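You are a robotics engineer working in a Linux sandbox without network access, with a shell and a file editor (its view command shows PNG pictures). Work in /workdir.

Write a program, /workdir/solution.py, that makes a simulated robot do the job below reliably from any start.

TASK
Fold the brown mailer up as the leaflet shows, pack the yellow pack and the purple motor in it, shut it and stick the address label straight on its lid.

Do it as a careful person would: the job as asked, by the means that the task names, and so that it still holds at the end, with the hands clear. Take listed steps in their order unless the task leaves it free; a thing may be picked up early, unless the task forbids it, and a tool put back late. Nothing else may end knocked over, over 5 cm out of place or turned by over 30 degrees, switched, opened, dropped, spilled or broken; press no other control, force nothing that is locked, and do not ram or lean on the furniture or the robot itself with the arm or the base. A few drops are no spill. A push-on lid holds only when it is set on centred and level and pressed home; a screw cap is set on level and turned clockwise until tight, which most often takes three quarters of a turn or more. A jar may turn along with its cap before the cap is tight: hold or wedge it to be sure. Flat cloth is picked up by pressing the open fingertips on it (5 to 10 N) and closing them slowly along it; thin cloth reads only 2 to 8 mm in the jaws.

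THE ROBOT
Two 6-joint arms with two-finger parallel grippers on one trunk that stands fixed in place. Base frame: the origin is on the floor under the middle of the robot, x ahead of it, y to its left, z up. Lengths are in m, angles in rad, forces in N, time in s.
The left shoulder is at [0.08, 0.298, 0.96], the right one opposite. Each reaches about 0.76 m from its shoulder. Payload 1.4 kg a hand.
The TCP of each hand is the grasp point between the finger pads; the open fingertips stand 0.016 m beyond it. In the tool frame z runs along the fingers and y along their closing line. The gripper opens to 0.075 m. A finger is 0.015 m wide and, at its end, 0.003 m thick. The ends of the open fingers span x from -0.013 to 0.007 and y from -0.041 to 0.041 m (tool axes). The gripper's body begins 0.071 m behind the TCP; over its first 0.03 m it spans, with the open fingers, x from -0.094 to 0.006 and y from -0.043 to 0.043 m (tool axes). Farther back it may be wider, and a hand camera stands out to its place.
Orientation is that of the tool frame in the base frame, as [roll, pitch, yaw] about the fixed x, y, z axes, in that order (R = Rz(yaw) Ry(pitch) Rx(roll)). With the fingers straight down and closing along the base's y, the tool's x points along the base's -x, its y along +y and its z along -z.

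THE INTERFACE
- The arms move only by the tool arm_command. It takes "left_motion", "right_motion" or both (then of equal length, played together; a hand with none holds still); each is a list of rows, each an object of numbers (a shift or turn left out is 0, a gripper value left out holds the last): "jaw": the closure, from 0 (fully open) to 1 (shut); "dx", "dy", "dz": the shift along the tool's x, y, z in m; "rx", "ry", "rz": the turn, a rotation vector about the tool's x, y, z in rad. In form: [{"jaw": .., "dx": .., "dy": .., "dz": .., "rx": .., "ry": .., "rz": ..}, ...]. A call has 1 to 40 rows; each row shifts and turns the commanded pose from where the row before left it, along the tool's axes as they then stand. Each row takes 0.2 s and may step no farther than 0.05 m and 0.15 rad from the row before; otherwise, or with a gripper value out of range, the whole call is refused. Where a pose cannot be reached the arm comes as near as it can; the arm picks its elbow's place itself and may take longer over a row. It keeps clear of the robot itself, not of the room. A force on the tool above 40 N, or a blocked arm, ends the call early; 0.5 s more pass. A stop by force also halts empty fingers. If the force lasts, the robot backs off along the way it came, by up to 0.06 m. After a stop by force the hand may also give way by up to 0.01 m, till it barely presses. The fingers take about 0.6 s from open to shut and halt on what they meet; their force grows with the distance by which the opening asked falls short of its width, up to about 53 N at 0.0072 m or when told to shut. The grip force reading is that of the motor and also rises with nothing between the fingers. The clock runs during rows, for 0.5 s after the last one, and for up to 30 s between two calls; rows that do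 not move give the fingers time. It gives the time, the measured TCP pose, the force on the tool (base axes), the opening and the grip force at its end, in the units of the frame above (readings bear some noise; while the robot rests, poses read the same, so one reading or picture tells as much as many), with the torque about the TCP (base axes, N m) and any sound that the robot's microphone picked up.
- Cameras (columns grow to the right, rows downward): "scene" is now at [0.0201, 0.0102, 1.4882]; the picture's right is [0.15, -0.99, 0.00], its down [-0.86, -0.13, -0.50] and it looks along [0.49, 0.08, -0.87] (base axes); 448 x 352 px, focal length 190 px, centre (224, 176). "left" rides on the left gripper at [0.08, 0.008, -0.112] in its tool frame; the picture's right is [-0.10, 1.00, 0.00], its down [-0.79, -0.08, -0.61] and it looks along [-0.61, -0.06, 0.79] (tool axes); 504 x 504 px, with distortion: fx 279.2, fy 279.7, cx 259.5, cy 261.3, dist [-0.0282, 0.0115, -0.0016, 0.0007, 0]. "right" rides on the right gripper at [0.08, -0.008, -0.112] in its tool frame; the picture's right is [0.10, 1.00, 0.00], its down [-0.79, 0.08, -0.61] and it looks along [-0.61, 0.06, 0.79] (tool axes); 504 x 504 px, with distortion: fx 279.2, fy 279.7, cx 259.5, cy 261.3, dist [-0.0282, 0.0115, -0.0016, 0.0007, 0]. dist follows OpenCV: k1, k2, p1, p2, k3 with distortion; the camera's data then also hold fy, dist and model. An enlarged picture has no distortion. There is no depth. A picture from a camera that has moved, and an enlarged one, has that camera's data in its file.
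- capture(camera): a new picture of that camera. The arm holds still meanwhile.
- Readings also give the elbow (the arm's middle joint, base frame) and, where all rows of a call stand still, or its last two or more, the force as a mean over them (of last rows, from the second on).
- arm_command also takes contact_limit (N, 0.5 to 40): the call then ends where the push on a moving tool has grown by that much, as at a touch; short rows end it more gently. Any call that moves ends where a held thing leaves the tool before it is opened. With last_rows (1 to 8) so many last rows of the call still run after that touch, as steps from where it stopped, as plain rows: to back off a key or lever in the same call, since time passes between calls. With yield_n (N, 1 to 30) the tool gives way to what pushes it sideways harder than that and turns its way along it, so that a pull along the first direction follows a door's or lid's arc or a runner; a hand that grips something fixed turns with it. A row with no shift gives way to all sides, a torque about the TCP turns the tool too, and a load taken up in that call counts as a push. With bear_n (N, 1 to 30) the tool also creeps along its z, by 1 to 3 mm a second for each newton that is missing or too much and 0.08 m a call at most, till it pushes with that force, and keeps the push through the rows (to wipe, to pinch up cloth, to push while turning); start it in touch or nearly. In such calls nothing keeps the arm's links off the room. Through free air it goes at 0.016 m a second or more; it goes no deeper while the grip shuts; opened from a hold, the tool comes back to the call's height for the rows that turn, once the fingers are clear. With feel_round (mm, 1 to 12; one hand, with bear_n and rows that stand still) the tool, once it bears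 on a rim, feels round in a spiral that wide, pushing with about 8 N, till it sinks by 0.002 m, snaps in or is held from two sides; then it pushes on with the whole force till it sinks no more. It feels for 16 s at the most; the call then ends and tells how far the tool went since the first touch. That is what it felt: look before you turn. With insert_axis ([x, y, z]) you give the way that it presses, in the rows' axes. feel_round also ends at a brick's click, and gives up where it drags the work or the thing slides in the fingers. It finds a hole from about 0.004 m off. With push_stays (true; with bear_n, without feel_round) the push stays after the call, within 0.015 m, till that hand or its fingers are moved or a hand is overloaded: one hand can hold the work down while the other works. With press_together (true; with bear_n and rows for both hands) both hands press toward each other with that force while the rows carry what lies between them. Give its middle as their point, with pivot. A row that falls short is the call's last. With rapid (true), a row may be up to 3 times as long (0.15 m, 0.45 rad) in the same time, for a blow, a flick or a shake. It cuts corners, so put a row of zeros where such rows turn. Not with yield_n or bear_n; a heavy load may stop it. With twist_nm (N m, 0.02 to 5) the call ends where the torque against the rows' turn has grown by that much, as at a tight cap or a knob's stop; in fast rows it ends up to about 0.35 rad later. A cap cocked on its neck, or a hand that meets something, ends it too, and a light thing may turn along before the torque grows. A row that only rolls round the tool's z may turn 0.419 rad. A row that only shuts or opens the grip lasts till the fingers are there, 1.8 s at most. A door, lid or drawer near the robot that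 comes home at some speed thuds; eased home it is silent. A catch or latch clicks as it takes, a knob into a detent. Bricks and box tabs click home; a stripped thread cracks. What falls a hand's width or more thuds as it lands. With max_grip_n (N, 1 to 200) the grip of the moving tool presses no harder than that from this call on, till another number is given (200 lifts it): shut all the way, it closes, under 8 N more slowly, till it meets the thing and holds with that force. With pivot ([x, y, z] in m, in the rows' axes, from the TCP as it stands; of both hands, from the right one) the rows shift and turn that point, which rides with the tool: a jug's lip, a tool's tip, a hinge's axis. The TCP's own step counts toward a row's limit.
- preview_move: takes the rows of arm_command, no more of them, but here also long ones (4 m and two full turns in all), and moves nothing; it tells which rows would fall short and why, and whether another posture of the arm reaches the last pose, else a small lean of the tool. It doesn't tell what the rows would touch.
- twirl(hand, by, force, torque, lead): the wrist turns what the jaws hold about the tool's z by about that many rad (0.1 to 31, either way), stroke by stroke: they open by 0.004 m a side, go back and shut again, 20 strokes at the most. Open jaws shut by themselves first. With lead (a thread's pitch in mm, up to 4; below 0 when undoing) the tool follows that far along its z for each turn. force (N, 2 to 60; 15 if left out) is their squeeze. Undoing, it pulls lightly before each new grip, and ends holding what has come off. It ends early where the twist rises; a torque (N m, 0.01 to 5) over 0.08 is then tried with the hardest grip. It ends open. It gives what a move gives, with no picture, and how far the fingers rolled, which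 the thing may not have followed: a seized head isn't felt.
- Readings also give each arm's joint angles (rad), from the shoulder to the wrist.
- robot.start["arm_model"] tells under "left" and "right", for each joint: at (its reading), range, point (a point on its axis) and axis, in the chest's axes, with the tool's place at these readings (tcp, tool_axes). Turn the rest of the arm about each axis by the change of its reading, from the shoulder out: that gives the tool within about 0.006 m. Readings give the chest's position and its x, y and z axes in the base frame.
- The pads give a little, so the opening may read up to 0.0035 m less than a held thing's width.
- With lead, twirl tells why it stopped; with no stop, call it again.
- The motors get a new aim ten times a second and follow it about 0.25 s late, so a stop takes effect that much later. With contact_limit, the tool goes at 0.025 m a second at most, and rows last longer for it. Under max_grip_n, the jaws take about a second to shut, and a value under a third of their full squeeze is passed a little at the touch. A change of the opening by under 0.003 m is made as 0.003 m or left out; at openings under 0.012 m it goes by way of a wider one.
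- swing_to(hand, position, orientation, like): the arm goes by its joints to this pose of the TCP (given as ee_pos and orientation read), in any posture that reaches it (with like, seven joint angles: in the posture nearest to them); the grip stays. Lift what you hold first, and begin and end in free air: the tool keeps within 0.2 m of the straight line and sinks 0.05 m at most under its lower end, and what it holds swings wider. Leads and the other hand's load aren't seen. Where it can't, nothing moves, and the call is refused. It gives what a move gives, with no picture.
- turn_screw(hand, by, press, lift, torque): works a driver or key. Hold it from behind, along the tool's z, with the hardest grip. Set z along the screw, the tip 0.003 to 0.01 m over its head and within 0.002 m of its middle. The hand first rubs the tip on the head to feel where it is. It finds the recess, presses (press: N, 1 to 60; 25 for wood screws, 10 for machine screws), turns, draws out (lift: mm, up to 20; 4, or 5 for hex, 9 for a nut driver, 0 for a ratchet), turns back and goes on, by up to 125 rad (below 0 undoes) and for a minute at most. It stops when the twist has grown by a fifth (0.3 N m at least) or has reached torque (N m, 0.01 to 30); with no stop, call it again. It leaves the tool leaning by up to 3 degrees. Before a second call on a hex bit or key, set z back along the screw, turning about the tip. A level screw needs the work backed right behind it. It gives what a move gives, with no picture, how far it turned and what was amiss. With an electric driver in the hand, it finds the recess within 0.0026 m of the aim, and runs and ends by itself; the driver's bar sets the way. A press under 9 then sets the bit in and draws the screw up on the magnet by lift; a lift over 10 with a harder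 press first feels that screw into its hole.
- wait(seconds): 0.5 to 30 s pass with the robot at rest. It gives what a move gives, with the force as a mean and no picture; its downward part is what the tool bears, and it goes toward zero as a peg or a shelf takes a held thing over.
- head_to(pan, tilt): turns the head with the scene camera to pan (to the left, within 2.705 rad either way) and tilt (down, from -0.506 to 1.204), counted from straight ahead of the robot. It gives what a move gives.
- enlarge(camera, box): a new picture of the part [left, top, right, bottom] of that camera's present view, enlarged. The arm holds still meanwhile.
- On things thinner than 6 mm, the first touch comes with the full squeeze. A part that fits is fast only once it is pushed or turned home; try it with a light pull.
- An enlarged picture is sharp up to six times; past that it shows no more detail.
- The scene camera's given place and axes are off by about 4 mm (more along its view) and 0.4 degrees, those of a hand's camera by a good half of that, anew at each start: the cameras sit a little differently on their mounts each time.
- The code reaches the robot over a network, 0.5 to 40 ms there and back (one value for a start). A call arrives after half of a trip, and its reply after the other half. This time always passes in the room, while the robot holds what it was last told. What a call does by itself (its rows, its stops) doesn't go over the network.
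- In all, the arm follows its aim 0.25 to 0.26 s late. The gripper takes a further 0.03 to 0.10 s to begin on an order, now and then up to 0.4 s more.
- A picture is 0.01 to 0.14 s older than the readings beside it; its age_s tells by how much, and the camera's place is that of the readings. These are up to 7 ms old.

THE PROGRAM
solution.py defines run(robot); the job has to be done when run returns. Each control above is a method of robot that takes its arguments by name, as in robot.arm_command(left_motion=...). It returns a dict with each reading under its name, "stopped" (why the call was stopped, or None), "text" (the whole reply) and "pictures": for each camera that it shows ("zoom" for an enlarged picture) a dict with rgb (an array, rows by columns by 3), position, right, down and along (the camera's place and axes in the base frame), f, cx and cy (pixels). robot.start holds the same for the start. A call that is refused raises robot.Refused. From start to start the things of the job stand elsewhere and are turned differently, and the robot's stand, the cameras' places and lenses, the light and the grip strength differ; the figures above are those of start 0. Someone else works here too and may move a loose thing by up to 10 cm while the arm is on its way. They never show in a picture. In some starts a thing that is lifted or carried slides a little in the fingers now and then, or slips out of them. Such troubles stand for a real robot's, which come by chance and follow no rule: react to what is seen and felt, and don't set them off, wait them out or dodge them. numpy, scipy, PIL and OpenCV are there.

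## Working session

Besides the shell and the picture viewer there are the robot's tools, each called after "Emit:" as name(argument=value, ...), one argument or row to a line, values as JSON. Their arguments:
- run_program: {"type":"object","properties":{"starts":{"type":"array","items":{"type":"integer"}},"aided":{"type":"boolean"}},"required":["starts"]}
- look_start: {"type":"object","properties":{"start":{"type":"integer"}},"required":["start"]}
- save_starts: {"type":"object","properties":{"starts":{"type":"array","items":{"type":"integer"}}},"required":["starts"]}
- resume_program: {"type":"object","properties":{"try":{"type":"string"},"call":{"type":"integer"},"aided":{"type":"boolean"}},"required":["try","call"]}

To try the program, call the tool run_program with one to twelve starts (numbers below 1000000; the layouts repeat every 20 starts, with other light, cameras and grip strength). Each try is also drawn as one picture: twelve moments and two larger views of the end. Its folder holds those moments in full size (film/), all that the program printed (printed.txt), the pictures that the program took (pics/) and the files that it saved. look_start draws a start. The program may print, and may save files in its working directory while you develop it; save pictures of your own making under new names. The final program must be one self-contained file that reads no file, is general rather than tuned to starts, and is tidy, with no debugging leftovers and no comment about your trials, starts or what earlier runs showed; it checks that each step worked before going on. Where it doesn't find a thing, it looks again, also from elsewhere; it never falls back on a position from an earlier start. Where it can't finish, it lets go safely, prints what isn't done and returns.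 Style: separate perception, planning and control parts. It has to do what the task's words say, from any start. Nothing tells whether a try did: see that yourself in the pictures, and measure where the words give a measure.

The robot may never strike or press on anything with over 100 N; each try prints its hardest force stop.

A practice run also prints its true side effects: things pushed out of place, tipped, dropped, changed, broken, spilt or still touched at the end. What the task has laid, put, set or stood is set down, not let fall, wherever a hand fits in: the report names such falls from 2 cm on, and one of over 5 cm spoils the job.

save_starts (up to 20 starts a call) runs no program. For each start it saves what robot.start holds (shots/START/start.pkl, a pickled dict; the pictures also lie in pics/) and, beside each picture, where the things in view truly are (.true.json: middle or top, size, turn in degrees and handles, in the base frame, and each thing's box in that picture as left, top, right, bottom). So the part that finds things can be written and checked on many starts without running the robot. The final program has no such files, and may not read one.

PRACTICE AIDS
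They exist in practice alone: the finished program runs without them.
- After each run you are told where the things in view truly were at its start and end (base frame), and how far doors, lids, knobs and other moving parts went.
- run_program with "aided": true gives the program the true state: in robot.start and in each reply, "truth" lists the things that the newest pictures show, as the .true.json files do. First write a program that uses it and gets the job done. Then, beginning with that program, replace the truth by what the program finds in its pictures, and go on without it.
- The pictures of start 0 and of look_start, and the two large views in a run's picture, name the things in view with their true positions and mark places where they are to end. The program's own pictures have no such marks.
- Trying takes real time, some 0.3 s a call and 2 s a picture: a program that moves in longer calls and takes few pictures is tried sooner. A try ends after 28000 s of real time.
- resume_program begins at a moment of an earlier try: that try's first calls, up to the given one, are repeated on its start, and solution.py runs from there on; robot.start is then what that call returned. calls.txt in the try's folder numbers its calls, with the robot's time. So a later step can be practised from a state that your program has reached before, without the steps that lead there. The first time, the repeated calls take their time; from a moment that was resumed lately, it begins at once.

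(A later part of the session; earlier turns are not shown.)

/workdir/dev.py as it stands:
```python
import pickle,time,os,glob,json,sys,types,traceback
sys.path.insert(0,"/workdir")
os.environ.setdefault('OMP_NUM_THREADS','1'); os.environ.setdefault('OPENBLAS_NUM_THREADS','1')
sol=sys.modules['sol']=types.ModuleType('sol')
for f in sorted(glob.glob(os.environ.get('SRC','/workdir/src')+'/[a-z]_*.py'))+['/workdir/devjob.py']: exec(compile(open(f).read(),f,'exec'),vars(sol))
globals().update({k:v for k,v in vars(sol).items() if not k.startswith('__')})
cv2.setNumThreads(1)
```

```bash
cd /workdir && cat src/f_plan.py
```

```text
# ======================================================================================
# Planning: hand poses for a piece of work, and routes between them
# ======================================================================================
class Way:
    """A place for a point of the tool, the tool's axes, the jaws' opening and the push, in the base frame."""

    def __init__(self, T, opening=0.0, point=TIP, force=(0, 0, 0)):
        self.T, self.opening, self.point, self.force = T, opening, np.asarray(point, float), np.asarray(force, float)
        self.room = PLENTY

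    def pushing(self, force):
        return Way(self.T, self.opening, self.point, force)

    def opened(self, opening):
        return Way(self.T, opening, self.point, self.force)

    def moved(self, shift):
        return Way(shifted(self.T, shift), self.opening, self.point)

    def backed(self, distance):
        return self.moved(-distance * self.T[..., :3, 2])


def way(frame, place, R, opening=0.0, point=TIP, force=(0, 0, 0)):
    """A Way that is given in another frame."""
    return Way(frame @ pose(np.asarray(place) - turned(R, point), R), opening, point, turned(frame[..., :3, :3], force))


@dataclass
class Stage:
    """One moment of a piece of work: the scene then, the hands' ways and what their fingers touch."""
    scene: Scene
    ways: dict
    touched: dict
    anchored: bool = False     # the ways do not go by the mailer's place
    step: float = 0.02         # length of the rows that lead here; None where the stage only has to leave room
    free: bool = False         # the hands come here by any free route ...
    load: tuple = None         # ... maybe with a block in the jaws
    pause: float = None        # seconds of rest
    settle: bool = False       # the working hand makes good what it lags
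    check: object = None       # raises Trouble unless all is well
    grip: float = None         # the greatest squeeze from here on
    weighed: bool = True


class Script:
    """The stages of a piece of work for a working and a holding hand; what is not given anew stays as it is."""

    def __init__(self, hand, scene, touched=(), held=(), anchored=False):
        self.hand, self.scene, self.anchored, self.ways, self.stages = hand, scene, anchored, {}, []
        self.touched = {hand: touched, other_than(hand): held}
        self.release = 0.025       # how far the jaws open when the work is broken off

    def add(self, work=None, hold=None, scene=None, **manner):
        given = {self.hand: work, other_than(self.hand): hold}
        self.ways = {**self.ways, **{hand: w for hand, w in given.items() if w}}
        self.scene = scene or self.scene
        self.stages.append(Stage(self.scene, self.ways, self.touched, self.anchored, **manner))

    def via(self, *given, **manner):
        """A stage that lies so near to others that its room need not be looked at."""
        self.add(*given, weighed=False, **manner)

    def or_else(self, **angles):
        """The last stage has to leave room at these angles, too."""
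        self.stages.append(Stage(self.scene.but(**angles), self.ways, self.touched, step=None))


def leeway(arms, stages, cost, limit, moves=None):
    """For each candidate: the least room (m) that the arms have in these stages, and its cost with that of the
    tight places added. Candidates whose cost passes the limit are given up.

    With `moves`, the mailer is first taken along these displacements, and the work is done at the last one."""
    count, joints, stages = len(cost), {}, [stage for stage in stages if stage.weighed]
    least, cost = np.full(count, PLENTY), cost.copy()

    def weigh(room, which=slice(None), weight=1):
        least[which] = np.minimum(least[which], room)
        cost[which] += weight * np.maximum(WANTED_ROOM - room, 0) ** 3 / WANTED_ROOM ** 2

    if moves:
        weigh(stages[0].scene.room_on_the_way(moves), weight=4)
    for stage in stages:
        for hand, w in stage.ways.items():
            if w not in joints:
                arm, moved = arms[hand], moves[-1] if moves and not stage.anchored else np.eye(4)
                q = np.broadcast_to(arm.joints_for(moved @ w.T, 2), (count, 6))
                joints[w] = [q, q + arm.lead(q, turned(moved[..., :3, :3], w.force), w.point) if w.force.any() else q]
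                slack = np.minimum(arm.slack(np.array(joints[w])).min(0), arm.slack(arm.solve(inv(arm.foot) @ moved @ w.T)))
                weigh(np.minimum(w.room, 0.004 + 0.08 * slack))
    cost[np.argsort(cost)[300:]] += 1
    limit = min(limit, 1.0)
    for stage in stages:
        alive = np.flatnonzero(cost <= limit)
        if not len(alive):
            break
        limbs = {hand: [Limb(arms[hand], q[alive], w.opening, truly) for q, truly in zip(joints[w], (True, False))]
                 for hand, w in stage.ways.items()}
        for hand, (true, aimed) in limbs.items():
            room = stage.scene.room(true, stage.touched[hand], moved=moves[-1][alive] if moves else None)
            weigh(np.minimum(room, aimed.room_to_trunk()), alive)
        if len(limbs) == 2:
            weigh(np.min([a.room_to_limb(b) for a, b in zip(limbs["left"], limbs["right"])], 0), alive)
    return least, np.where(cost <= limit, cost, cost + 1)


def breed(judge, ranges, seed=0, hint=None, rounds=30, count=200, kept=40):
    """Values in these ranges of which the judge thinks best, with the room and the cost that it gives them."""
    rng = np.random.default_rng(seed)
    low, high = np.array(list(ranges.values()), float).T
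    values = rng.uniform(low, high, (1200, len(low)))
    if hint:
        known = [name in hint for name in ranges]
        values[:1 if all(known) else 300, known] = [hint[name] for name in ranges if name in hint]
    best = np.zeros((0, len(low) + 2))
    for turn in range(rounds):
        least, cost = judge(dict(zip(ranges, values.T)), best[-1, -1] if turn else np.inf)
        best = np.vstack([best, np.c_[values, least, cost]])
        best = best[np.argsort(best[:, -1])[:kept]]
        a, b, c = best[rng.integers(kept, size=(3, count)), :-2]
        step = rng.normal(size=a.shape) * (high - low) * 10 ** rng.uniform(-1.7, -0.5, (count, 1))
        values = a + (b - c) * rng.uniform(-0.4, 0.6, (count, 1)).clip(0) + step * (rng.uniform(size=a.shape) < 0.35)
        values = np.clip(values, low, high)
    return dict(zip(ranges, best[0])), best[0, -2], best[0, -1]


HANDY_PLACE = pose([0.42, 0, 0], rot(-Z * np.pi / 2))
RELOCATIONS = dict(shift_x=(-0.12, 0.12), shift_y=(-0.16, 0.16), swing=(-60, 60))


def handy_place(scene, from_feeder):
    """The place where both arms reach the mailer best, as far as the feeder allows."""
    return shifted(HANDY_PLACE, vec(0, max(scene.blocks["feeder"][0][1, 3] + from_feeder, 0.02), scene.floor))


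def awkwardness(box, place=HANDY_PLACE, filled=False):
    """A cost that grows as the mailer stands farther from a place. Once filled, it should keep facing the robot for its label."""
    turn = np.abs(yaw_of(inv(place) @ box))
    return 0.02 * np.linalg.norm((box - place)[..., :2, 3], axis=-1) + 0.003 * turn + 0.1 * filled * np.maximum(turn - 0.3, 0)


def relocation(box, share, shift_x, shift_y, swing):
    return pose(share * vec(shift_x, shift_y, 0)) @ turn_about(box[:3, 3], vec(0, 0, rad(share * swing)))


def making_way(scene, name, lookouts, berth):
    """The move that brings the mailer as near to its handy place as leaves a berth round the lines from an item to
    the lookouts; None where that would gain little."""
    goal, corners = handy_place(scene, 0.27), PANEL_CORNERS["base"]
    x, y = np.c_[[0, 0], (goal - scene.box)[:2, 3:] + np.mgrid[-0.08:0.11:0.02, -0.14:0.19:0.02].reshape(2, -1)]
    swing = np.degrees(yaw_of(inv(scene.box) @ goal)) * (np.arange(len(x)) > 0)
    moves = [relocation(scene.box, share, x, y, swing) for share in np.linspace(0, 1, 9)]
    cost = 0.3 * np.abs(apply(moves[-1] @ scene.box, corners) - apply(goal, corners)).max((1, 2))
    cost[1:] += 6 * np.maximum(0.008 - scene.room_on_the_way(moves), 0)[1:]
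    if name in scene.blocks:
        item, card = scene.blocks[name][0][:3, 3], np.vstack(list(scene.points.values()))
        lines = np.vstack([np.linspace(item, item + 0.3 * unit(lookout - item), 12) for lookout in lookouts])
        cost += [2 * max(berth - cdist(P, card).min(), 0) for P in apply(inv(moves[-1]), lines)]
    return moves[-1][np.argmin(cost)] if cost.min() < cost[0] - 0.008 else None


class Plan:
    """The best values for a hand's script, with the mailer where it is or where it had better be."""

    def __init__(self, arms, scene, script_of, hand, ranges, dislike, seed, hint, elsewhere=False):
        def parted(values):
            return {name: values[name] for name in ranges}, {name: values.get(name, 0.0) for name in RELOCATIONS}

        def judge(values, limit):
            own, place = parted(values)
            cost = 0 * next(iter(own.values())) + (dislike(**own) if dislike else 0)
            moves = [relocation(scene.box, share, **place) for share in np.linspace(0, 1, 7)]
            cost = cost + awkwardness(moves[-1] @ scene.box, filled=scene.holds("pack"))
            return leeway(arms, script_of(hand, **own).stages, cost, limit, elsewhere and moves)

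        values, self.room, self.cost = breed(judge, {**ranges, **RELOCATIONS} if elsewhere else ranges, seed, hint, 42 if elsewhere else min(8 + 2 * len(ranges), 32))
        self.hand, (self.values, place) = hand, parted(values)
        self.move = relocation(scene.box, 1, **place)


JOINT_REACH = np.array([0.45, 0.45, 0.4, 0.3, 0.22, 0.15])     # m of hand travel per rad, roughly


def joint_line(a, b, step=0.025):
    return np.linspace(a, b, int(np.linalg.norm((b - a) * JOINT_REACH) / step) + 2)


def route(arm, scene, start, goal, opening, other, load=None):
    """Joint angles that lead from start to goal clear of the scene and the other limb, or None."""
    def room(q):
        limb = Limb(arm, q, opening, load=load)
        least = np.minimum(scene.room(limb, tips_may_touch=False), limb.room_to_limb(other))
        return np.minimum(least, limb.points[..., 2].min(-1) - scene.floor)

    ends, berth = room(np.array([start, goal])), WANTED_ROOM

    def free(q, spare=0.0):
        wanted = berth
        for end, there in zip((start, goal), ends):
            wanted = np.minimum(wanted, there - 0.002 + 0.12 * np.linalg.norm((q - end) * JOINT_REACH, axis=1))
        return room(q) >= wanted + spare

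    def joined(a, b):
        return free(joint_line(a, b)).all()

    if joined(start, goal):
        return [goal]
    rng, nodes, known = np.random.default_rng(0), np.array([start, goal]), {}
    for spread, berth in ((0.04, 0.02), (0.07, 0.02), (0.11, 0.02), (0.16, 0.016), (0.03, 0.012), (0.07, 0.008), (0.2, 0.004)):
        known = known if berth == WANTED_ROOM else {edge: True for edge in known if known[edge]}
        vias = start + rng.uniform(-0.2, 1.2, (400, 1)).clip(0, 1) * (goal - start)
        T = arm.chain(vias)[0]
        back, up = rng.uniform(-1, 2, (2, 400, 1)).clip(0) * spread
        vias = arm.solve(shifted(T, up * Z - back * T[:, :3, 2])) + rng.normal(size=(400, 6)) * rng.uniform(size=(400, 1)) * spread / JOINT_REACH
        vias = vias[arm.slack(vias) > 0.05]
        nodes = np.vstack([nodes, vias[free(vias, 0.006)] if len(vias) else vias])
        length = cdist(nodes * JOINT_REACH, nodes * JOINT_REACH)
        graph = np.where(length <= np.sort(length, 1)[:, [min(12, len(nodes) - 1)]], length, 0)
        for _ in range(40):
            for edge in [edge for edge, fine in known.items() if not fine]:
                graph[edge] = graph[edge[::-1]] = 0
            before, path = dijkstra(graph, False, 1, True)[1], [0]
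            while path[-1] not in (1, -9999):
                path.append(before[path[-1]])
            if path[-1] != 1:
                break
            edges = list(zip(path, path[1:]))
            known.update({edge: joined(*nodes[list(edge)]) for edge in edges if edge not in known})
            if all(known[edge] for edge in edges):
                kept = [0]
                while kept[-1] < len(path) - 1:
                    kept.append(next(k for k in range(len(path) - 1, 0, -1)
                                     if k == kept[-1] + 1 or joined(nodes[path[kept[-1]]], nodes[path[k]])))
                return [nodes[path[k]] for k in kept[1:]]
    return None


def viewpoints(arm, scene, other, view, camera, count=8):
    """Joint angles, as unlike each other as can be, from which a hand's camera (at this pose on the tool) sees the blank."""
    rng, middle = np.random.default_rng(0), apply(scene.box, BACK_CREASE)
    home = np.degrees(np.arctan2(*(arm.base - middle)[1::-1]))
    T = pose(middle + rng.uniform((-0.2, -0.2, 0.08), (0.12, 0.2, 0.17), (5000, 3)),
             aim(*rng.uniform((0, 0, home - 130), (360, 60, home + 130), (5000, 3)).T))
    T = T[arm.slack(arm.solve(T)) > 0.2]
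    pixels = view.pixels(apply(view.T @ inv(T @ camera) @ scene.box, EDGE_POINT[EDGE_CUT]))
    seen = (view.shows(pixels, 25) & (sample(np.float32(view.hidden), pixels) < 0.5)).mean(1)
    q = arm.solve(T[np.argsort(-seen)[:max((seen > 0.55).sum(), 60)]])
    limb = Limb(arm, q, 0)
    q = q[np.minimum(scene.room(limb, tips_may_touch=False), limb.room_to_limb(other) - 0.02) > 0.029]
    chosen = [0]
    for _ in range(count - 1):
        chosen.append(np.argmax(cdist(q, q[chosen]).min(1)))
    for k in range(1, count):
        chosen[k:] = sorted(chosen[k:], key=lambda later: np.linalg.norm(q[later] - q[chosen[k - 1]]))
    return q[chosen]
```

```bash
cd /workdir && sed -n 175,420p src/i_steps.py
```

```text
        """Stages in which shut fingers bend a crease through these angles, hold it there and let it spring back."""
        scene, start, top = script.scene, angles[0], angles[-1]
        end = SET_SHARE * top
        script.add(at(start))
        for k, angle in enumerate(angles[1:], 1):
            script.add(at(angle, np.clip((angle - start) / 30, 0, 1)), None, scene.but(**{name: angle}),
                       step=0.009, pause=dwell if angle == top else None)
            for angles_then in or_else(angle):
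                script.or_else(**angles_then)
        for angle in np.linspace(top, end - 8, 5)[1:]:
            script.via(at(angle), step=0.03)
        script.add(at(end - 8).backed(away), None, scene.but(**{name: end}), step=0.03)

    def crease_front(self, top=144):
        """Bends the front wall right over, so that it springs back to upright."""
        scene = self.scene.laid_flat()
        angles = np.linspace(scene.angles["front"] - 4, top, 7)

        def script_of(hand, u, heading, tilt, roll, follow, hold_u, hold_v, hold_heading, hold_tilt):
            def at(angle, load=0.0):
                R = scene.box[:3, :3] @ rot(-X * rad(follow * (angle - top))[..., None]) @ aim(heading, tilt, roll)
                return sweeping(scene.but(front=angle).panel("front"), FRONT_AND_EARS, -side * u, -0.103, R,
                                load * np.interp(angle, [125, top], [3.8, 11]))
            side, s = self.arms[hand].side, Script(hand, scene, ["front"])
            hold = straddling(scene.box, side * hold_u, hold_v - 0.022 * abs(cos(hold_heading)) - TIP_HALF_WIDTH * abs(sin(hold_heading)),
                              hold_heading, hold_tilt, 0.04)
            self.press_flat(s, at(angles[0]).backed(0.04), hold, 20)
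            self.sweep(s, "front", at, angles, 0.04, 12)
            s.via(None, hold)
            s.via(None, hold.moved(0.05 * Z))
            return s

        self.perform(self.plan("fold the front wall", script_of, lambda hand: dict(
            u=(0.022, 0.065), follow=(0, 0.4), hold_u=(-0.02, 0.07), hold_v=(0.03, 0.043), **self.stance(hand, tilt=(10, 55)),
            **self.pin(hand)),
            lambda u, hold_u, heading, tilt, **_: 0.15 * (u + hold_u) + 3e-4 * np.maximum(30 - tilt * sin(heading), 0)))

    def crease_back(self, top=147):
        """Bends the back wall right over, by the lid and at last by its own rim, so that it springs back to upright."""
        scene = self.scene.laid_flat()
        angles = np.r_[np.linspace(scene.angles["back"] - 4, 95, 4), 110, 122, 133]
        self.attempts["crease again"] += scene.angles["back"] > 76

        def script_of(hand, first_u, last_u, first_v, last_v, follow, heading, tilt, roll, hold_u, hold_heading, hold_tilt, **last):
            def at(angle, load=0.0, slid=0.0):
                stance = between((heading, tilt, roll), last.values(), slid)
                R = scene.box[:3, :3] @ rot(X * rad((1 - slid) * follow * (angle - top))[..., None]) @ aim(*stance)
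                u, v = between((first_u, first_v), (last_u, last_v), np.interp(angle, [angles[0], 100], [0, 1]))
                v = v + slid * (0.106 - v)
                return lifting_lid(scene.but(back=angle), -side * u, v, R, load * 0.24 / (v - 0.0515))
            side, s = self.arms[hand].side, Script(hand, scene, ["lid", "back", "wingL", "wingR"])
            hold = straddling(scene.box, side * hold_u, 0, hold_heading, hold_tilt, 0.072)
            self.press_flat(s, at(angles[0]).backed(0.07), hold, 22)
            s.add(at(angles[0]))
            for angle in angles[1:]:
                w, then = at(angle, np.clip((angle - angles[0]) / 30, 0, 1)), scene.but(back=angle)
                s.add(sparing_wing(w, then, "RL"[int(side > 0)]), None, then)
            for slid in (0.5, 1):
                w = at(131, 0.9, slid)
                s.add(w.pushing(w.force - 0.45 * np.linalg.norm(w.force, axis=-1)[..., None] * s.scene.panel("back")[:3, 1]))
            bent = at(top, 0, 1).pushing(scene.box[:3, :3] @ [0, -3.8, -11.4])
            s.add(bent, None, scene.but(back=top), pause=0, check=lambda: self.bear_on(hand, bent, scene.but(back=top).panel("back")))
            s.via(at(133, 1, 1), step=0.03)
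            s.via(at(133, 1, 0.5), step=0.03)
            for angle in np.linspace(133, 72, 5):
                s.via(at(angle, 0.5 * (angle > 100)), step=0.03)
            s.add(at(72).backed(0.07), None, scene.but(back=80), step=0.03)
            s.via(None, hold)
            s.via(None, hold.moved(0.05 * Z))
            return s

        self.perform(self.plan("fold the back wall", script_of, lambda hand: dict(
            first_u=(0.05, 0.095), last_u=(0, 0.062), first_v=(0.165, 0.19), last_v=(0.16, 0.2), follow=(0, 0.5), hold_u=(0.14, 0.195),
            **self.stance(hand, tilt=(30, 70)), **self.pin(hand, (-48, 48)), **self.stance(hand, "last_", (0, 50))),
            lambda first_u, last_u, last_v, hold_u, heading, roll, last_heading, last_roll, **_:
            0.15 * first_u + 0.02 * (last_u + hold_u) / (last_v - 0.05) + 2e-5 * (abs(heading - last_heading) + abs(roll - last_roll))))

    def bear_on(self, hand, w, wall, torque=0.82):
        """Keeps a torque on the back wall, wherever on it the fingers have come to lie, and eases it as the wall creeps."""
        outward, inward = wall[:3, 1], wall[:3, 2]
        reached = lambda: apply(self.hands.pose(hand), TIP) - apply(w.T, TIP)
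        start = reached() @ inward
        for k in range(5):
            lever, crept = 0.0545 + reached() @ outward, reached() @ inward - start
            torque = np.clip(torque * (1 - 30 * (crept - 0.009) * (k > 0)), 0.6, 0.92)
            self.hands.go(hand, w.pushing(unit(w.force) * torque / max(lever, 0.056) + np.clip(500 * (0.05 - lever), 0, 4) * outward))
            self.hands.wait(2)
            self.note("bear")

    # ---- ears and side walls ---------------------------------------------------------
    def hold_front(self, script, work, hold_u, hold_skew, hold_flip, upright=88):
        """Stages that take the front wall in the jaws, set it upright and press it on the board.

        Gives the holding hand's way, and a function that adds the stages in which it lets go."""
        scene = script.scene
        place = vec(self.arms[script.hand].side * hold_u, -0.094, 0)
        at = lambda angle, opening=0.0: pinching(scene.but(front=angle).panel("front"), place, 90 + hold_skew, hold_flip, opening)
        script.touched = {**script.touched, other_than(script.hand): ["front"]}
        around = at(scene.angles["front"], self.gape())
        script.add(work, around.backed(0.045))
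        script.add(None, around, pause=0)
        script.via(None, around.opened(0), pause=0.5, check=self.gripped(other_than(script.hand), "front wall"))
        script.via(None, at(upright).pushing(-12 * Z), scene.but(front=min(upright, 89)), pause=0)

        def release(front=scene.angles["front"], **angles):
            script.via(None, at(upright))
            for w in (at(front), at(front, self.gape()), at(front, self.gape()).backed(0.05)):
                script.via(None, w, script.scene.but(front=front, **angles))
        return at(upright), release

    HOLD_FRONT = dict(hold_u=(0.028, 0.055), hold_skew=(-50, 50), hold_flip=(-1, 1))

    def fold_ear(self, wall, tag, top=156):
        """Pushes an ear in until it nearly lies on its wall, so that it springs back to square."""
        scene, name = self.scene.laid_flat(), wall + "_ear" + tag
        side, end = 1 if tag == "R" else -1, 1 if wall == "back" else -1
        angles = np.linspace(scene.angles[name] - 10, top, 8)
        leant, pushed = scene.angles["back"], min(scene.angles["back"] + 11, 86)
        parts = [part * (side, end) for part in (rectangle(0.105, 0.127, 0.0545, 0.082 if wall == "back" else 0.099),
                                                 rectangle(0.06, 0.095, 0.0515, 0.1165), rectangle(0.08, 0.127, 0.092, 0.105))]

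        def script_of(hand, v, heading, tilt, roll, last_heading, last_tilt, last_roll, turn_at, **hold):
            def at(angle, load=0.0):
                stance = between((heading, tilt, roll), (last_heading, last_tilt, last_roll), np.clip(0.5 + (angle - turn_at) / 130, 0, 1))
                then = scene.but(front=88, back=np.interp(angle, [-10, 20, 80, 130], [leant + 4, pushed, pushed, 66]), **{name: angle})
                risen = np.interp(angle, [35, 90], [-0.006, 0.003]) * (wall == "back")
                return sweeping(then.panel(name), OUTLINES[name], side * 0.115, end * (v + risen), scene.box[:3, :3] @ aim(*stance), load * 2.6,
                                parts[:2 + (wall == "back")])
            s = Script(hand, scene, [name])
            _, release = self.hold_front(s, at(angles[0]).backed(0.06), **hold)
            self.sweep(s, name, at, angles, 0.07, 2, lambda angle: [{"back": back} for back in ((91, leant + 6) if angle < 110 else (60,)) if wall == "back"])
            release()
            return s

        self.perform(self.plan("fold the " + name, script_of, lambda hand: dict(
            **self.HOLD_FRONT, **self.stance(hand, tilt=(0, 58)), **self.stance(hand, "last_"), turn_at=(50, 100),
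            v=(0.066, 0.07) if wall == "back" else (0.067, 0.074)),
            lambda v, heading, roll, last_heading, last_roll, tilt, last_tilt, **_:
            0.05 * v + 1e-5 * (abs(heading - last_heading) + abs(roll - last_roll) + tilt + last_tilt), [HANDS[side > 0]]))

    def set_back_wall(self, goal):
        """The back crease has some friction: a push on a wing, from behind or from the front, sets the wall's lean."""
        scene = self.scene.laid_flat()
        face = np.sign(goal - scene.angles["back"])
        start, goal = scene.angles["back"] - 9 * face, goal + face * min(1 + 2 * self.attempt, 4)
        by_flat_wing = [hand for hand, tag in zip(HANDS, "LR") if abs(scene.angles["wing" + tag]) < 30]

        def script_of(hand, u, heading, tilt, roll, **hold):
            def at(angle, push=0.0):
                frame = scene.but(back=angle).panel(wing) @ np.diag([face, 1, face, 1])
                return sweeping(frame, OUTLINES[wing] * (face, 1), face * side * u, 0.172, scene.box[:3, :3] @ aim(heading, tilt, roll), push)
            side = -self.arms[hand].side
            wing = "wing" + "LR"[int(side > 0)]
            s = Script(hand, scene, [wing])
            _, release = self.hold_front(s, at(start).backed(0.05), **hold)
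            s.add(at(start))
            s.add(at(goal, 0.5), None, s.scene.but(back=goal), step=0.008, pause=1)
            s.add(at(goal - 13 * face), step=0.006)
            s.add(at(goal - 13 * face).backed(0.05))
            release()
            return s

        self.perform(self.plan("set the back wall's lean", script_of, lambda hand: dict(
            **self.HOLD_FRONT, u=(0.1, 0.115), **self.stance(hand, tilt=(20, 70))), lambda u, **_: 0.1 * u, by_flat_wing or HANDS))

    def flatten_wing(self, tag):
        """A wing that has been bent forward would catch the rising side flap; the jaws turn it back."""
        scene, name, side = self.scene.laid_flat(), "wing" + tag, 1 if tag == "R" else -1
        start = scene.angles[name]

        def script_of(hand, slant, flip, **hold):
            def at(angle, opening=0.0):
                then = s.scene.but(**{name: angle})
                held = then.but(lid=10)
                return pinching(held.panel(name), vec(side * 0.11, 0.175, 0), -90 - side * slant, flip, opening), None, then if opening else held
            s = Script(hand, scene, [name])
            _, release = self.hold_front(s, at(start, 0.045)[0].backed(0.05), **hold)
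            s.add(*at(start, 0.045), pause=0)
            s.via(*at(start), pause=0.5, check=self.gripped(hand, name))
            s.add(*at(-min(20 + 0.8 * start, 55)), pause=2)
            s.via(*at(-5))
            s.via(*at(-5, 0.045))
            s.add(at(-5, 0.045)[0].backed(0.05))
            release()
            return s

        self.perform(self.plan("flatten the " + name, script_of, lambda hand: dict(**self.HOLD_FRONT, slant=(-10, 75), flip=(-1, 1)),
                               hands=[HANDS[side > 0]]))

    def roll_side(self, tag):
        """Tips the mailer to get a finger under a side flap, stands the flap against the ears and rolls it over them:
        one finger bends the inner wall down while the other backs the outer wall, until the tab clicks home."""
        scene, side = self.scene.laid_flat(), 1 if tag == "R" else -1
        box, inward = scene.box, -side * scene.box[:3, 0]
        names = [part + tag for part in ("outer", "top", "inner")]
        rest, kink = scene.angles[names[0]], scene.angles[names[1]] + scene.angles[names[2]]
        first = max(rest, 24)
        flat = rest + kink / 2 < first
        tipping = box @ pose(0.016 * Z) @ turn_about(-side * 0.083 * X, -side * Y * rad(8)) @ inv(box)

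        def script_of(hand, v, lean, first_lean, first_across, across, **hold):
            def bent(outer, over):
                return s.scene.but(box, **dict(zip(names, (outer, min(0.7 * over, 90), max(0.3 * over, over - 90)))))

            def pushed(outer, over, load=1.0):
                tilt, leant = between((first_across, first_lean), (across, lean), np.interp(outer + over - kink, [62, 102], [0, 1]))
                shut = sweeping(bent(outer, over).panel(names[2]), OUTLINES[names[2]], side * 0.199, v,
                                box[:3, :3] @ leaning(-side * tilt, leant), load * np.interp(over, [kink, kink + 50], [1.2, 2.8]))
                return with_one_finger(shut, np.interp(outer + over - kink, [36, 67], [0.012, 0.07]), inward)

            def straddled(over, gap, tilt, lever):
                tip = apply(panel_pose(names[2], bent(90, over).angles), vec(side * (0.155 + lever), 0, -CARD / 2))
                opening = (0.0845 + gap - side * tip[0]) / cos(tilt)
                R = leaning(-side * tilt, lean)
                return way(box, vec(tip[0], v, tip[2]), R, opening, pad(R, opening, side * X), -(2 + sin(over)) * Z)

            def cupped(outer, load=1.0):
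                tilt, leant = between((first_across + 4, first_lean), (across, lean), np.interp(outer, [50, 90], [0, 1]))
                R, wall = leaning(-side * tilt, leant), fold(names[0], outer)
                return way(box, apply(wall, vec(side * 0.131, v, -CARD / 2)), R, 0.07, pad(R, 0.07, -side * X), 2.5 * load * wall[:3, 2])

            def stand_up():
                under = pushed(first - 0.1 * kink, kink - 5 - 0.1 * kink, 0)
                if flat:
                    s.via(None, held)
                    s.add(under.moved(-0.04 * inward), Way(tipping @ held.T), s.scene.but(tipping @ box))
                    s.add(under)
                    s.add(pushed(first, kink + 10), held.pushing(-2 * Z), bent(first, kink + 10), step=0.008, pause=0)
                else:
                    s.add(under)
                s.via(None, held.pushing(-12 * Z), pause=0)
                for outer in np.linspace(first, 91, 5)[1:]:
                    s.add(pushed(outer, kink + 12), None, bent(outer, kink + 12))
                for over in (45, 70, 88):
                    if over > kink + 12:
                        s.add(pushed(90, over), None, bent(90, over), step=0.012)

            def stand_up_again():
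                s.add(cupped(rest - 10, 0))
                for outer in np.linspace(rest, 91, 4):
                    s.add(cupped(outer), None, s.scene.but(**{names[0]: outer}), step=0.008)

            def roll_over():
                for over, gap, tilt, lever in ((112, 0.004, 18, 0.036), (130, 0.004, 10, 0.041), (150, 0.003, 3, 0.046)):
                    s.add(straddled(over, gap, tilt, lever), None, bent(90, over), step=0.008)
                s.stages[-1].pause, s.stages[-1].check = 0, self.arrived(hand, 0.02, "the fingers did not get round the side wall")
```

```bash
cd /workdir && cat replan.py && cat ov.sh && cat lg.sh && ls runs | tail -30 && ./ov.sh 091 53022 53217 | cut -c1-900
```

```text
exec(open('/workdir/dev.py').read())
import re
os.environ['DRY']='1'
def marks(run,pat,starts):
    for n in starts:
        L=open(f'/workdir/runs/{run}_start{n}/log.txt').read().split('STEP ')
        for s in L[1:]:
            if re.match(pat,s) and 'move the mailer' not in s:
                c=int(re.search(r'call (\d+)',s)[1]); yield n,c,pickle.load(open(glob.glob(f'/workdir/runs/{run}_start{n}/mark_{c:03d}_*')[0],'rb'))
def replan(j,elsewhere=False):
    out=[]
    def plan(what,script_of,ranges_of,dislike=None,hands=HANDS,movable=True):
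        ps=[Plan(j.arms,j.scene,script_of,h,ranges_of(h),dislike,0,None,elsewhere) for h in hands]; p=min(ps,key=lambda p:p.cost); p.script=script_of(p.hand,**p.values); out.append(p); raise Stop
    j.plan=plan; j.find_closely=lambda n:None
    try: getattr(j,j.key[0])(*j.key[1])
    except Stop: return out[0]
if __name__=='__main__':
    for n,c,j in marks(sys.argv[1],sys.argv[2],sys.argv[3:]):
        p=replan(j,'ELSE' in os.environ); print(n,c,*j.key[1],p.hand,fmt({k.replace('last_','l').replace('first_','f'):v for k,v in p.values.items() if 'hold' not in k}),'room %.0f cost %.0f'%(p.room*1e3,p.cost*1e3),flush=True)
#!/bin/bash
# overview: steps and troubles on one line per start
r=$1; shift
for n in "$@"; do echo -n "== $n: "; awk '/^STEP/{s=$2; for(i=3;$i!="try";i++) s=s $i; gsub(/fold_|crease_|_side|set_|_wall|_label|_lid/,"",s); gsub(/earback/,"be",s); gsub(/earfront/,"fe",s); printf " %s",s; if($(i+1)>0) printf "#%s@%s",$(i+1),$(i+3)} /TROUBLE/{$1=""; if($2=="Postponed" && NF==2) printf "~"; else {$2=""; printf "[%s]",substr($0,3,38)}} /^(DONE|STOP|GAVE|EXC)/{printf " => %s",$0} END{print ""}' runs/${r}_start$n/log.txt; done
#!/bin/bash
# lg.sh RUN_startN 'from regex' 'to regex' [lines] : compact part of a log
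sed -n "/$2/,/$3/p" runs/$1/log.txt | sed -E 's/ (fe|be|outer|top|inner)[LR]=(8[5-9]|9[0-5])\b//g; s/, /,/g; s/ (front|back)=(8[89]|9[01])\b//g' | cut -c1-${C:-170} | head -${4:-40}
088_start51115
088_start51130
088_start51159
088_start51161
088_start51183
089_start51004
089_start52000
089_start52022
089_start52045
089_start52066
089_start52087
089_start52109
089_start52131
089_start52153
089_start52174
089_start52196
089_start52217
090_start52022
091_start53001
091_start53022
091_start53043
091_start53068
091_start53090
091_start53112
091_start53135
091_start53158
091_start53179
091_start53196
091_start53217
091_start53224
== 53022:  begin~ begin~ begin front back~ back back68 beL back68#1@177 beL#1@189[no room to fold the back_earL] beL#2@195 beR~ beR feL feR back87 beR#1@269~ beR#1@283 back87#1@295 rollR~ rollR seatR~ seatR flatten_wingL~ flatten_wingL rollL~ rollL seatL seatR packpack~ packpack packmotor wingL wingR tuck~ tuck shut stick smooth => DONE ('smooth_label', ()) t=1402 cpu=362
== 53217:  begin front back~ back back68 beL[stopped in row 5 (left hand): the forc] beL#1@157~ beL#1@171 beR~ beR feL feR back87 rollL seatL rollR~ rollR seatL seatR packpack~ packpack packpack#1@383 packmotor wingL wingR tuck~ tuck shut stick smooth => DONE ('smooth_label', ()) t=1087 cpu=245
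```

```bash
cd /workdir && C=260 ./lg.sh 091_start53022 'STEP crease_back' 'STEP fold_ear back R' 90 | grep -E 'STEP|plan|PLAN|true|TROUBLE|room' | head -40; cat devjob.py | cut -c1-220
```

```text
STEP crease_back try 0 call 121 t=251
  plan fold the back wall left first_u=0.0502 last_u=0.00188 first_v=0.19 last_v=0.2 follow=0.304 hold_u=0.195 heading=309 tilt=32.8 roll=258 hold_heading=62 hold_tilt=46.7 last_heading=309 last_tilt=39.4 last_roll=239 room -3 cost 223 7s 
  plan fold the back wall left first_u=0.0571 last_u=0.000441 first_v=0.189 last_v=0.2 follow=0.287 hold_u=0.195 heading=334 tilt=44.8 roll=273 hold_heading=57.4 hold_tilt=15.8 last_heading=308 last_tilt=33.7 last_roll=272 room 7 cost 48 9s ELSEWHERE 437 52 -4
  plan move the mailer right u=-0.028 skew=-0.000424 flip=0.17 room 19 cost 6 1s 
  TROUBLE Postponed 
STEP crease_back try 0 call 135 t=287
  plan fold the back wall left first_u=0.05 last_u=0.0327 first_v=0.188 last_v=0.2 follow=0 hold_u=0.195 heading=344 tilt=64.1 roll=236 hold_heading=58.5 hold_tilt=14.9 last_heading=351 last_tilt=33.9 last_roll=237 room 7 cost 50 8s 
STEP set_back_wall 68 try 0 call 153 t=338
  plan set the back wall's lean right hold_u=0.0428 hold_skew=-7.38 hold_flip=1 u=0.1 heading=121 tilt=51.8 roll=-80.7 room 19 cost 13 3s 
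STEP fold_ear back L try 0 call 165 t=365
  plan fold the back_earL left hold_u=0.051 hold_skew=17.8 hold_flip=-0.599 heading=348 tilt=58 roll=238 last_heading=385 last_tilt=32.3 last_roll=64.9 turn_at=55.7 v=0.07 room -1 cost 139 9s 
  plan fold the back_earL left hold_u=0.0548 hold_skew=16.7 hold_flip=-0.452 heading=352 tilt=58 roll=253 last_heading=384 last_tilt=43.6 last_roll=131 turn_at=56.1 v=0.0699 room -2 cost 106 11s ELSEWHERE 465 24 -42.2 fro
STEP set_back_wall 68 try 1 call 177 t=416
  plan set the back wall's lean right hold_u=0.0528 hold_skew=-5.63 hold_flip=0.949 u=0.1 heading=124 tilt=58.2 roll=-116 room 19 cost 13 1s 
STEP fold_ear back L try 1 call 189 t=444
  plan fold the back_earL left hold_u=0.0484 hold_skew=0.692 hold_flip=0.724 heading=334 tilt=24.9 roll=298 last_heading=410 last_tilt=48 last_roll=295 turn_at=50.9 v=0.0673 room -6 cost 140 9s 
  plan fold the back_earL left hold_u=0.0443 hold_skew=5.32 hold_flip=0.372 heading=325 tilt=35.2 roll=303 last_heading=416 last_tilt=48 last_roll=303 turn_at=50.3 v=0.0673 room -2 cost 60 12s ELSEWHERE 515 19 -49.8 fro
  TROUBLE NoRoom no room to fold the back_earL
STEP fold_ear back L try 2 call 195 t=470
  plan fold the back_earL left hold_u=0.0549 hold_skew=18.9 hold_flip=-1 heading=280 tilt=54.5 roll=193 last_heading=385 last_tilt=48 last_roll=303 turn_at=69.4 v=0.066 room -1 cost 142 9s 
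  plan fold the back_earL left hold_u=0.0544 hold_skew=24.2 hold_flip=-1 heading=330 tilt=55.8 roll=233 last_heading=416 last_tilt=48 last_roll=303 turn_at=52.7 v=0.0664 room -2 cost 57 12s ELSEWHERE 544 27 -55.8 fro
STEP fold_ear back R try 0 call 207 t=519
import pickle,time,os,glob,json,sys,traceback
np.set_printoptions(precision=4,suppress=True,linewidth=200)
deg=np.degrees
def cached_arms(n):
    st=pickle.load(open(f'/workdir/shots/{n}/start.pkl','rb')); A={h:Arm(st,h) for h in HANDS}
    return st,A
def from_truth(truth,S=None):
    S=Scene(np.eye(4),{},{},0.7505) if S is None else S.but()
    for t in truth or []:
        nm=t['name']
        if nm=='brown mailer': S.box=pose([t['centre'][0],t['centre'][1],0.7505],rot(Z*rad(t['yaw']))); S.tilt=t['tilt']; S.z=t['centre'][2]; S.box=pose(t['centre'],S.box[:3,:3]@rot(-X*rad(t['tilt']))) if t['tilt']>1 els
        elif nm in('yellow pack','purple motor'): S.blocks[nm.split()[1]]=(pose(t['centre'],rot(Z*rad(t['yaw']))),np.array(t['size']))
        elif nm=='address label' and 'feeder' not in S.blocks: S.blocks['feeder']=(pose([t['centre'][0]+0.031,t['centre'][1],0.787],rot(-Z*np.pi/2)),SIZES['feeder'])
        elif 'now' in t and nm.startswith('brown mailer'):
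            w=nm.split()[2:]; sd={'left':'L','right':'R'}.get(w[0],''); n=' '.join(w[1:] if sd else w)
            S.angles[{'front wall':'front','back wall':'back','tuck flap':'tuck','outer wall':'outer','wall top':'top','inner wall':'inner','lid wing':'wing'}.get(n,n).replace(' ','_')+sd]=t['now']
    T={t['name'][13:]:t for t in truth or [] if 'pivot' in t and t['name'].startswith('brown mailer')}; B=inv(S.box)
    def axis_angle(part):
        for sd,sg in (('left',1),('right',-1)):
            if sd+' '+part in T: a=sg*B[:3,:3]@T[sd+' '+part]['axis']; return a
    a=axis_angle('back ear')
    if 'back wall' not in T and a is not None: S.angles['back']=deg(np.arctan2(a[2],a[1]))
    a=axis_angle('front ear')
    if 'front wall' not in T and a is not None: S.angles['front']=deg(np.arctan2(-a[2],a[1]))
    a=axis_angle('lid wing')
    if 'lid' not in T and a is not None: S.angles['lid']=(deg(np.arctan2(a[2],a[1]))-S.angles['back']+90)%360-90
    for sd,sg in (('left',-1),('right',1)):
        tag=sd[0].upper()
        if sd+' outer wall' not in T and sd+' wall top' in T: p=apply(B,T[sd+' wall top']['pivot']); S.angles['outer'+tag]=deg(np.arctan2(p[2],sg*p[0]-0.083))
    return S
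def true_state(truth):
    """state vector with nan for what the truth leaves out"""
    S=from_truth(truth,Scene(np.eye(4)*np.nan,dict.fromkeys(HINGES,np.nan),{},0.7505))
    w=[t for t in truth if 'lid wing' in t['name']]
    if w and np.isnan(S.angles['back']):
        B=inv(S.box); a=B[:3,:3]@w[0]['axis']*(1 if 'left' in w[0]['name'] else -1); p=apply(B,w[0]['pivot'])-BACK_CREASE-0.0497*unit(a); tot=deg(np.arctan2(a[2],a[1]))%360
        b=deg(np.arctan2(p[2],p[1])); tot-=360*(tot>300)
        if abs(b-tot)<4: p=apply(B,w[0]['pivot'])-BACK_CREASE; b=tot=deg(np.arctan2(p[2],p[1]))
        S.angles.update(back=b,lid=tot-b)
    return state_of(S)
def start_scene(n):
    S=None
    for f in glob.glob(f'/workdir/shots/{n}/pics/*.true.json'):
        d=json.load(open(f)); S=from_truth(d if isinstance(d,list) else d.get('things',d),S)
    f=S.blocks['feeder'][0][:3,3]; S.board=np.array([f[0]-0.031+0.072,f[1]+0.315,.7505])+np.array([[-.21,-.43,0],[.21,-.43,0],[.21,.43,0],[-.21,.43,0]])
    return S
def fmt(d): return ' '.join('%s=%.3g'%kv for kv in d.items())
def log(*a):
    if 'DRY' in os.environ: print(*a)
    else:
        with open('log.txt','a') as f: print(*a,file=f)
_Hands=Hands
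class Hands(_Hands):
    n=0; truth=None; unsure=set()
    def call(s,c,**a):
        r=_Hands.call(s,c,**a); s.n+=1; s.truth=r.get('truth',s.truth)
        odd=[l for l in r['text'].split('\n') if l and not l.startswith(('t:','left_','right_','chest','head','truth','stops so far','left joints allow','right joints allow'))]
        if odd and c in('arm_command','wait'): log('   TEXT',s.n,c,str(odd)[:250])
        if c in('enlarge','capture') and 'DRY' not in os.environ:
            p=dict(next(iter(r['pictures'].values()))); p['rgb']=cv2.imencode('.png',p['rgb'])[1]
            pickle.dump((p,{k:v for k,v in s.reading.items() if k not in('pictures','truth')},s.truth,a),open('p_%03d.pkl'%s.n,'wb'))
        return r
    def __getstate__(s): return {**{k:v for k,v in vars(s).items() if k!='robot'},'reading':{k:v for k,v in s.reading.items() if k!='pictures'}}
def load_pic(f):
    p,reading,truth,a=pickle.load(open(f,'rb')); p['rgb']=cv2.imdecode(p['rgb'],1); return p,reading,truth,a
Eyes.__getstate__=lambda s:{**vars(s),'whole':slim(s.whole)}
def slim(v):
    w=View.__new__(View); vars(w).update({k:x for k,x in vars(v).items() if np.size(x)<100}); return w
_route=route
def route(*a,**k):
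    t=time.process_time(); r=_route(*a,**k)
    if time.process_time()-t>1 or r is None: log('   route',a[0].hand,r and len(r),'%.1fs'%(time.process_time()-t))
    return r
def short(n): return n.replace('front_ear','fe').replace('back_ear','be')
def brief(x,t=None):
    o=['%.0f %.0f %.1f'%(x[0]*1e3,x[1]*1e3,x[2])]
    for k in range(3,len(STATE)):
        bad=t is not None and abs(x[k]-t[k])>(2.5 if STATE[k] in('back','front','lid') else 6)
        if abs(x[k])>4 or bad: o.append('%s=%.0f'%(short(STATE[k]),x[k])+('(!%.0f)'%t[k] if bad else ''))
    return ' '.join(o)
class Stop(BaseException): pass
_Job=Job
class Job(_Job):
    stop=staticmethod(lambda j,key:False); film=(); label_grip={}; W=np.eye(4); key=('',()); cpu=0
    def chosen(s,what,p,elsewhere):
        log('  plan',what,p.hand,fmt(p.values),'room %.0f cost %.0f'%(p.room*1e3,p.cost*1e3),'%.0fs'%(time.process_time()-s.cpu),'ELSEWHERE '+brief(state_of(s.scene.but(p.move@s.scene.box)))[:16] if elsewhere else ''); s
    def noticed(s,t): log('  TROUBLE',type(t).__name__,t)
    def starting(s,key):
        s.key=key; s.cpu=time.process_time(); log('STEP',key[0],*key[1],'try',s.attempt,'call',s.hands.n,'t=%.0f'%s.hands.reading['t'])
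        pickle.dump(s,open('mark_%03d_%.2f.pkl'%(s.hands.n,s.hands.reading['t']),'wb'))
        if Job.stop(s,key): raise Stop
    trace=()
    def perform(s,script):
        if s.key[0] in Job.trace:
            for st in script.stages[1:]:
                if st.step and st.pause is None and st.weighed and not st.free: st.pause=0
        _Job.perform(s,script)
    def truly(s):
        return true_state(s.hands.truth) if s.hands.truth else None
    def note(s,stage):
        h=s.hands; k=next((k for k,x in enumerate(s.script.stages) if x is stage),stage)
        if s.key[0] in Job.film: s.view_mailer()
        t=s.truly()
        log('    ',k,'c%d'%h.n,*['%s o%.0f e%s F%s'%(a[0],h.opening(a)*1e3,np.int32((h.miss(a)*1e3).round()).tolist(),np.int32(np.round(h.reading[a+'_wrist_force'])).tolist()) for a in s.script.ways],'|',brief(t) if t is
    def things(s):
        S=from_truth(s.hands.truth); o=[]
        for n,(T,_) in s.scene.blocks.items():
            B=inv(s.scene.box) if s.scene.holds(n) else np.eye(4); o.append('%s%s %.0f %.0f %.0f'%(n,'IN'*int(s.scene.holds(n)),*(B@T)[:2,3]*1e3,deg(yaw_of(B@T))))
            if n in S.blocks: e=(s.W@T-S.blocks[n][0])[:2,3]*1e3; o.append('(%.0f %.0f %.0f)'%(*e,(deg(yaw_of(s.W@T@inv(S.blocks[n][0])))+90)%(180 if n=='pack' else 360)-90))
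        return ' '.join(o)
    def survey(s):
        _Job.survey(s)
        if s.hands.truth: s.W=from_truth(s.hands.truth).box@inv(s.scene.box)
    def calibrate(s,hand):
        ok=_Job.calibrate(s,hand); x=s.arms[hand].errors; log('cal',hand,ok,deg(x[:6]).round(1),(x[6:9]*1e3).round(),(x[12:15]*1e3).round()); return ok
    def view_mailer(s):
        v=_Job.view_mailer(s); s.seen=s.truly(); s.pic=s.hands.n; return v
    def look(s,worked=(),or_else=()):
        if 'DRY' not in os.environ: s.clear_view(); pickle.dump((s.scene,s.doubts(worked),*or_else),open('before_%03d.pkl'%(s.hands.n+1),'wb'))
        _Job.look(s,worked,or_else); t=s.seen; x=state_of(s.scene); e='' if t is None else (state_of(s.scene.but(s.W@s.scene.box))-t)[:3]*[1e3,1e3,1]
        log('  look p%d'%s.pic,brief(x,t),'ERR %s'%e.round() if len(e) and abs(e).max()>2.5 else '','|',s.things())
        if s.label is not None: L=inv(s.scene.box)@s.label; log('  label',(L[:3,3]*1e3).round(),'%.1f'%deg(yaw_of(L)))
    def find_closely(s,name): _Job.find_closely(s,name); log('  close p%d'%s.hands.n,s.things())
    def check_unmoved(s):
        try: _Job.check_unmoved(s)
        finally:
            if s.bare>.005: log('  bare %.3f p%d'%(s.bare,s.hands.n))
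    def confirm(s,*a):
        try: _Job.confirm(s,*a)
        finally: log('  confirm %.2f p%d'%(s.bare,s.hands.n))
    def __getstate__(s): return {**vars(s),'script':None}
Scene.__getstate__=lambda s:{k:v for k,v in vars(s).items() if k in('box','angles','blocks','floor','board')}
def dev_run(robot,first=None):
    j=None
    try:
        if robot.start['t']>0:
            js=[pickle.load(open(f,'rb')) for f in sorted(glob.glob('/workdir/runs/0[7-9][0-9]_*/mark_*.pkl')+glob.glob('/workdir/runs/1*/mark_*.pkl'),reverse=True) if -0.01<robot.start['t']-float(f.split('_')[-1][:-4])<
            j=min(js,key=lambda j:round(sum(np.abs(np.array(j.hands.reading[h+'_ee_pos'])-robot.start[h+'_ee_pos']).sum() for h in HANDS),3)); j.hands.robot=robot
            if first: first(j)
        else: j=Job(robot); j.prepare()
        j.work(); end='DONE'
    except Stop: end='STOP'
    except Trouble as e: end='GAVE UP %s'%e
    except Exception: log(traceback.format_exc()); end='EXC'
    log(end,j.key,'t=%.0f cpu=%.0f'%(j.hands.reading['t'],time.process_time())); print(end,j.key)
```

```bash
cd /workdir && grep -n "def room_on_the_way" -A22 src/e_clear.py && grep -n "def carry" -A62 src/i_steps.py
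```

```text
196:    def room_on_the_way(self, moves):
197-        """The same along a series of moves, which may begin in a tight spot."""
198-        before, *between, after = map(self.room_to_move, moves)
199-        return np.minimum(after, np.min(between, 0) + 0.008 - np.minimum(before, 0.004))
200-
201-    def placed(self, name, T):
202-        """The scene with a block at another pose, or without it."""
203-        blocks = {**self.blocks, name: (T, SIZES[name])}
204-        return Scene(self.box, self.angles, {k: block for k, block in blocks.items() if block[0] is not None}, self.floor, self.board)
205-
206-    def room(self, limb, touched=(), tips_may_touch=True, moved=None):
207-        """Room of a limb to all but the other arm; the fingers may lie against the touched things.
208-
209-        The mailer may be taken as moved, differently for each of the limb's postures."""
210-        room = np.minimum(limb.room_to_floor(self.floor), limb.room_to_trunk())
211-        if self.board is not None:
212-            tips = limb.points[:, :4]
213-            room = np.min([room, self.board[:, 0].max() + BEHIND_BOARD - limb.points[..., 0].max(-1),
214-                           np.where(tips[..., 2] < self.floor + 0.006, self.on_board(tips) + 0.03, PLENTY).min(-1)], 0)
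215-        near, apart, things = ([np.zeros((0, 3))] for _ in range(3))
216-        things += [block_points(*block) for name, block in self.blocks.items() if name not in touched and not self.holds(name)]
217-        apart += [block_points(*block) for name, block in self.blocks.items() if self.holds(name)]
218-        for name in self.raised:
521:    def carry(self, move):
522-        """Slides the mailer by its front wall as far along a displacement as one grip allows."""
523-        scene, goal = self.scene, move @ self.scene.box
524-
525-        def script_of(hand, u, skew, flip):
526-            def holding(share, lift=0.0):
527-                then = scene.with_mailer_moved(shifted(blend(scene.box, goal, part * share), lift * Z) @ inv(scene.box))
528-                return pinching(then.panel("front"), vec(u, -0.094, 0), 90 + skew, flip), None, then
529-            grip, end = holding(0)[0], holding(1)[0]
530-            s = Script(hand, scene, ["front"])
531-            s.add(grip.opened(self.gape()).backed(0.045))
532-            s.add(grip.opened(self.gape()), pause=0)
533-            s.via(grip, pause=0.5, check=self.gripped(hand, "front wall"))
534-            for share in np.linspace(0, 1, 4):
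535-                s.add(*holding(share, 0.006))
536-            s.via(*holding(1), pause=0)
537-            s.add(end.opened(self.gape()))
538-            s.add(end.opened(self.gape()).backed(0.05))
539-            return s
540-
541-        for part in (1, 0.6, 0.3):
542-            with suppress(NoRoom):
543-                return self.perform(self.plan("move the mailer", script_of, lambda hand: dict(u=(-0.06, 0.06), skew=(-50, 50), flip=(-1, 1)),
544-                                              lambda u, skew, **_: 0.01 * (abs(u) < 0.028) + 0.02 * abs(u) + 2e-5 * abs(skew), movable=False))
545-        raise NoRoom("no room to move the mailer")
546-
547-    # ---- the goods -------------------------------------------------------------------
548-    def move_item(self, name, goal, turns, inside):
549-        """Takes the pack or the motor and sets it down at a pose, turned by an angle out of a range."""
550-        scene, item = self.scene, ITEMS[name]
551-        start, rest = scene.blocks[name][0], scene.placed(name, None)
552-
553-        def script_of(hand, quarter, tilt, lean, turn, about):
554-            every = 2 if inside else item["every"]
555-            quarter = np.floor(quarter / every) * every
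556-            width = np.max(item["widths"][np.int32(quarter) % 2])
557-
558-            def holding(frame, lean, spare):
559-                R = rot(vec(0, 0, quarter * np.pi / 2)) @ rot(vec(0, rad(tilt), 0)) @ rot(vec(rad(lean), 0, 0)) @ aim(0, 0, 0)
560-                w = way(frame, item["grip"], R, min(width + spare, FULL_OPENING), TIP - 0.005 * Z)
561-                spared = np.vstack([block_points(*block, 0.008) for block in rest.blocks.values()])
562-                w.room = np.minimum(0.008 + 3 * hand_room(w.T, apply(frame, item["spared"]), width, False).min(-1),
563-                                    0.004 + hand_room(w.T, spared, w.opening, False).min(-1))
564-                return w
565-
566-            end = goal @ pose(R=rot(vec(0, 0, rad(turn + item["alike"] * (about > 0)))))
567-            grip, held, put = holding(start, lean, 0.028), holding(start, 0 * lean, 0), holding(end, 0 * lean, 0.006)
568-            s = Script(hand, rest, anchored=True)
569-            s.add(grip.backed(0.06))
570-            s.via(grip.backed(0.05), pause=0, check=lambda: scene.holds(name) or self.confirm(hand, name, start))
571-            s.add(grip, step=0.012, settle=True)
572-            s.via(grip.opened(0), pause=0.5, grip=item["squeeze"], check=lambda: self.took(s, name, width))
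573-            s.add(held.opened(0).moved(0.02 * Z), step=0.008, pause=0)
574-            s.anchored = not inside
575-            s.add(put.opened(0).moved((0.085 if inside else 0.02) * Z), free=True, load=(inv(held.T) @ start, SIZES[name]))
576-            if inside:
577-                s.via(put.opened(0).moved(0.08 * Z), pause=0, check=self.check_unmoved)
578-                s.via(put.opened(0).moved(0.048 * Z), step=0.012, pause=0, check=self.arrived(hand, 0.009, f"the {name} does not go in"))
579-            s.via(put.opened(0).moved(0.007 * Z), step=0.012, settle=True)
580-            s.via(put.opened(0).pushing(-1.5 * Z), step=0.004, pause=0)
581-            s.add(put, pause=0)
582-            if inside and name == "pack":
583-                tips, u, v = apply(put.T, TIP), scene.box[:3, 0], scene.box[:3, 1]
```

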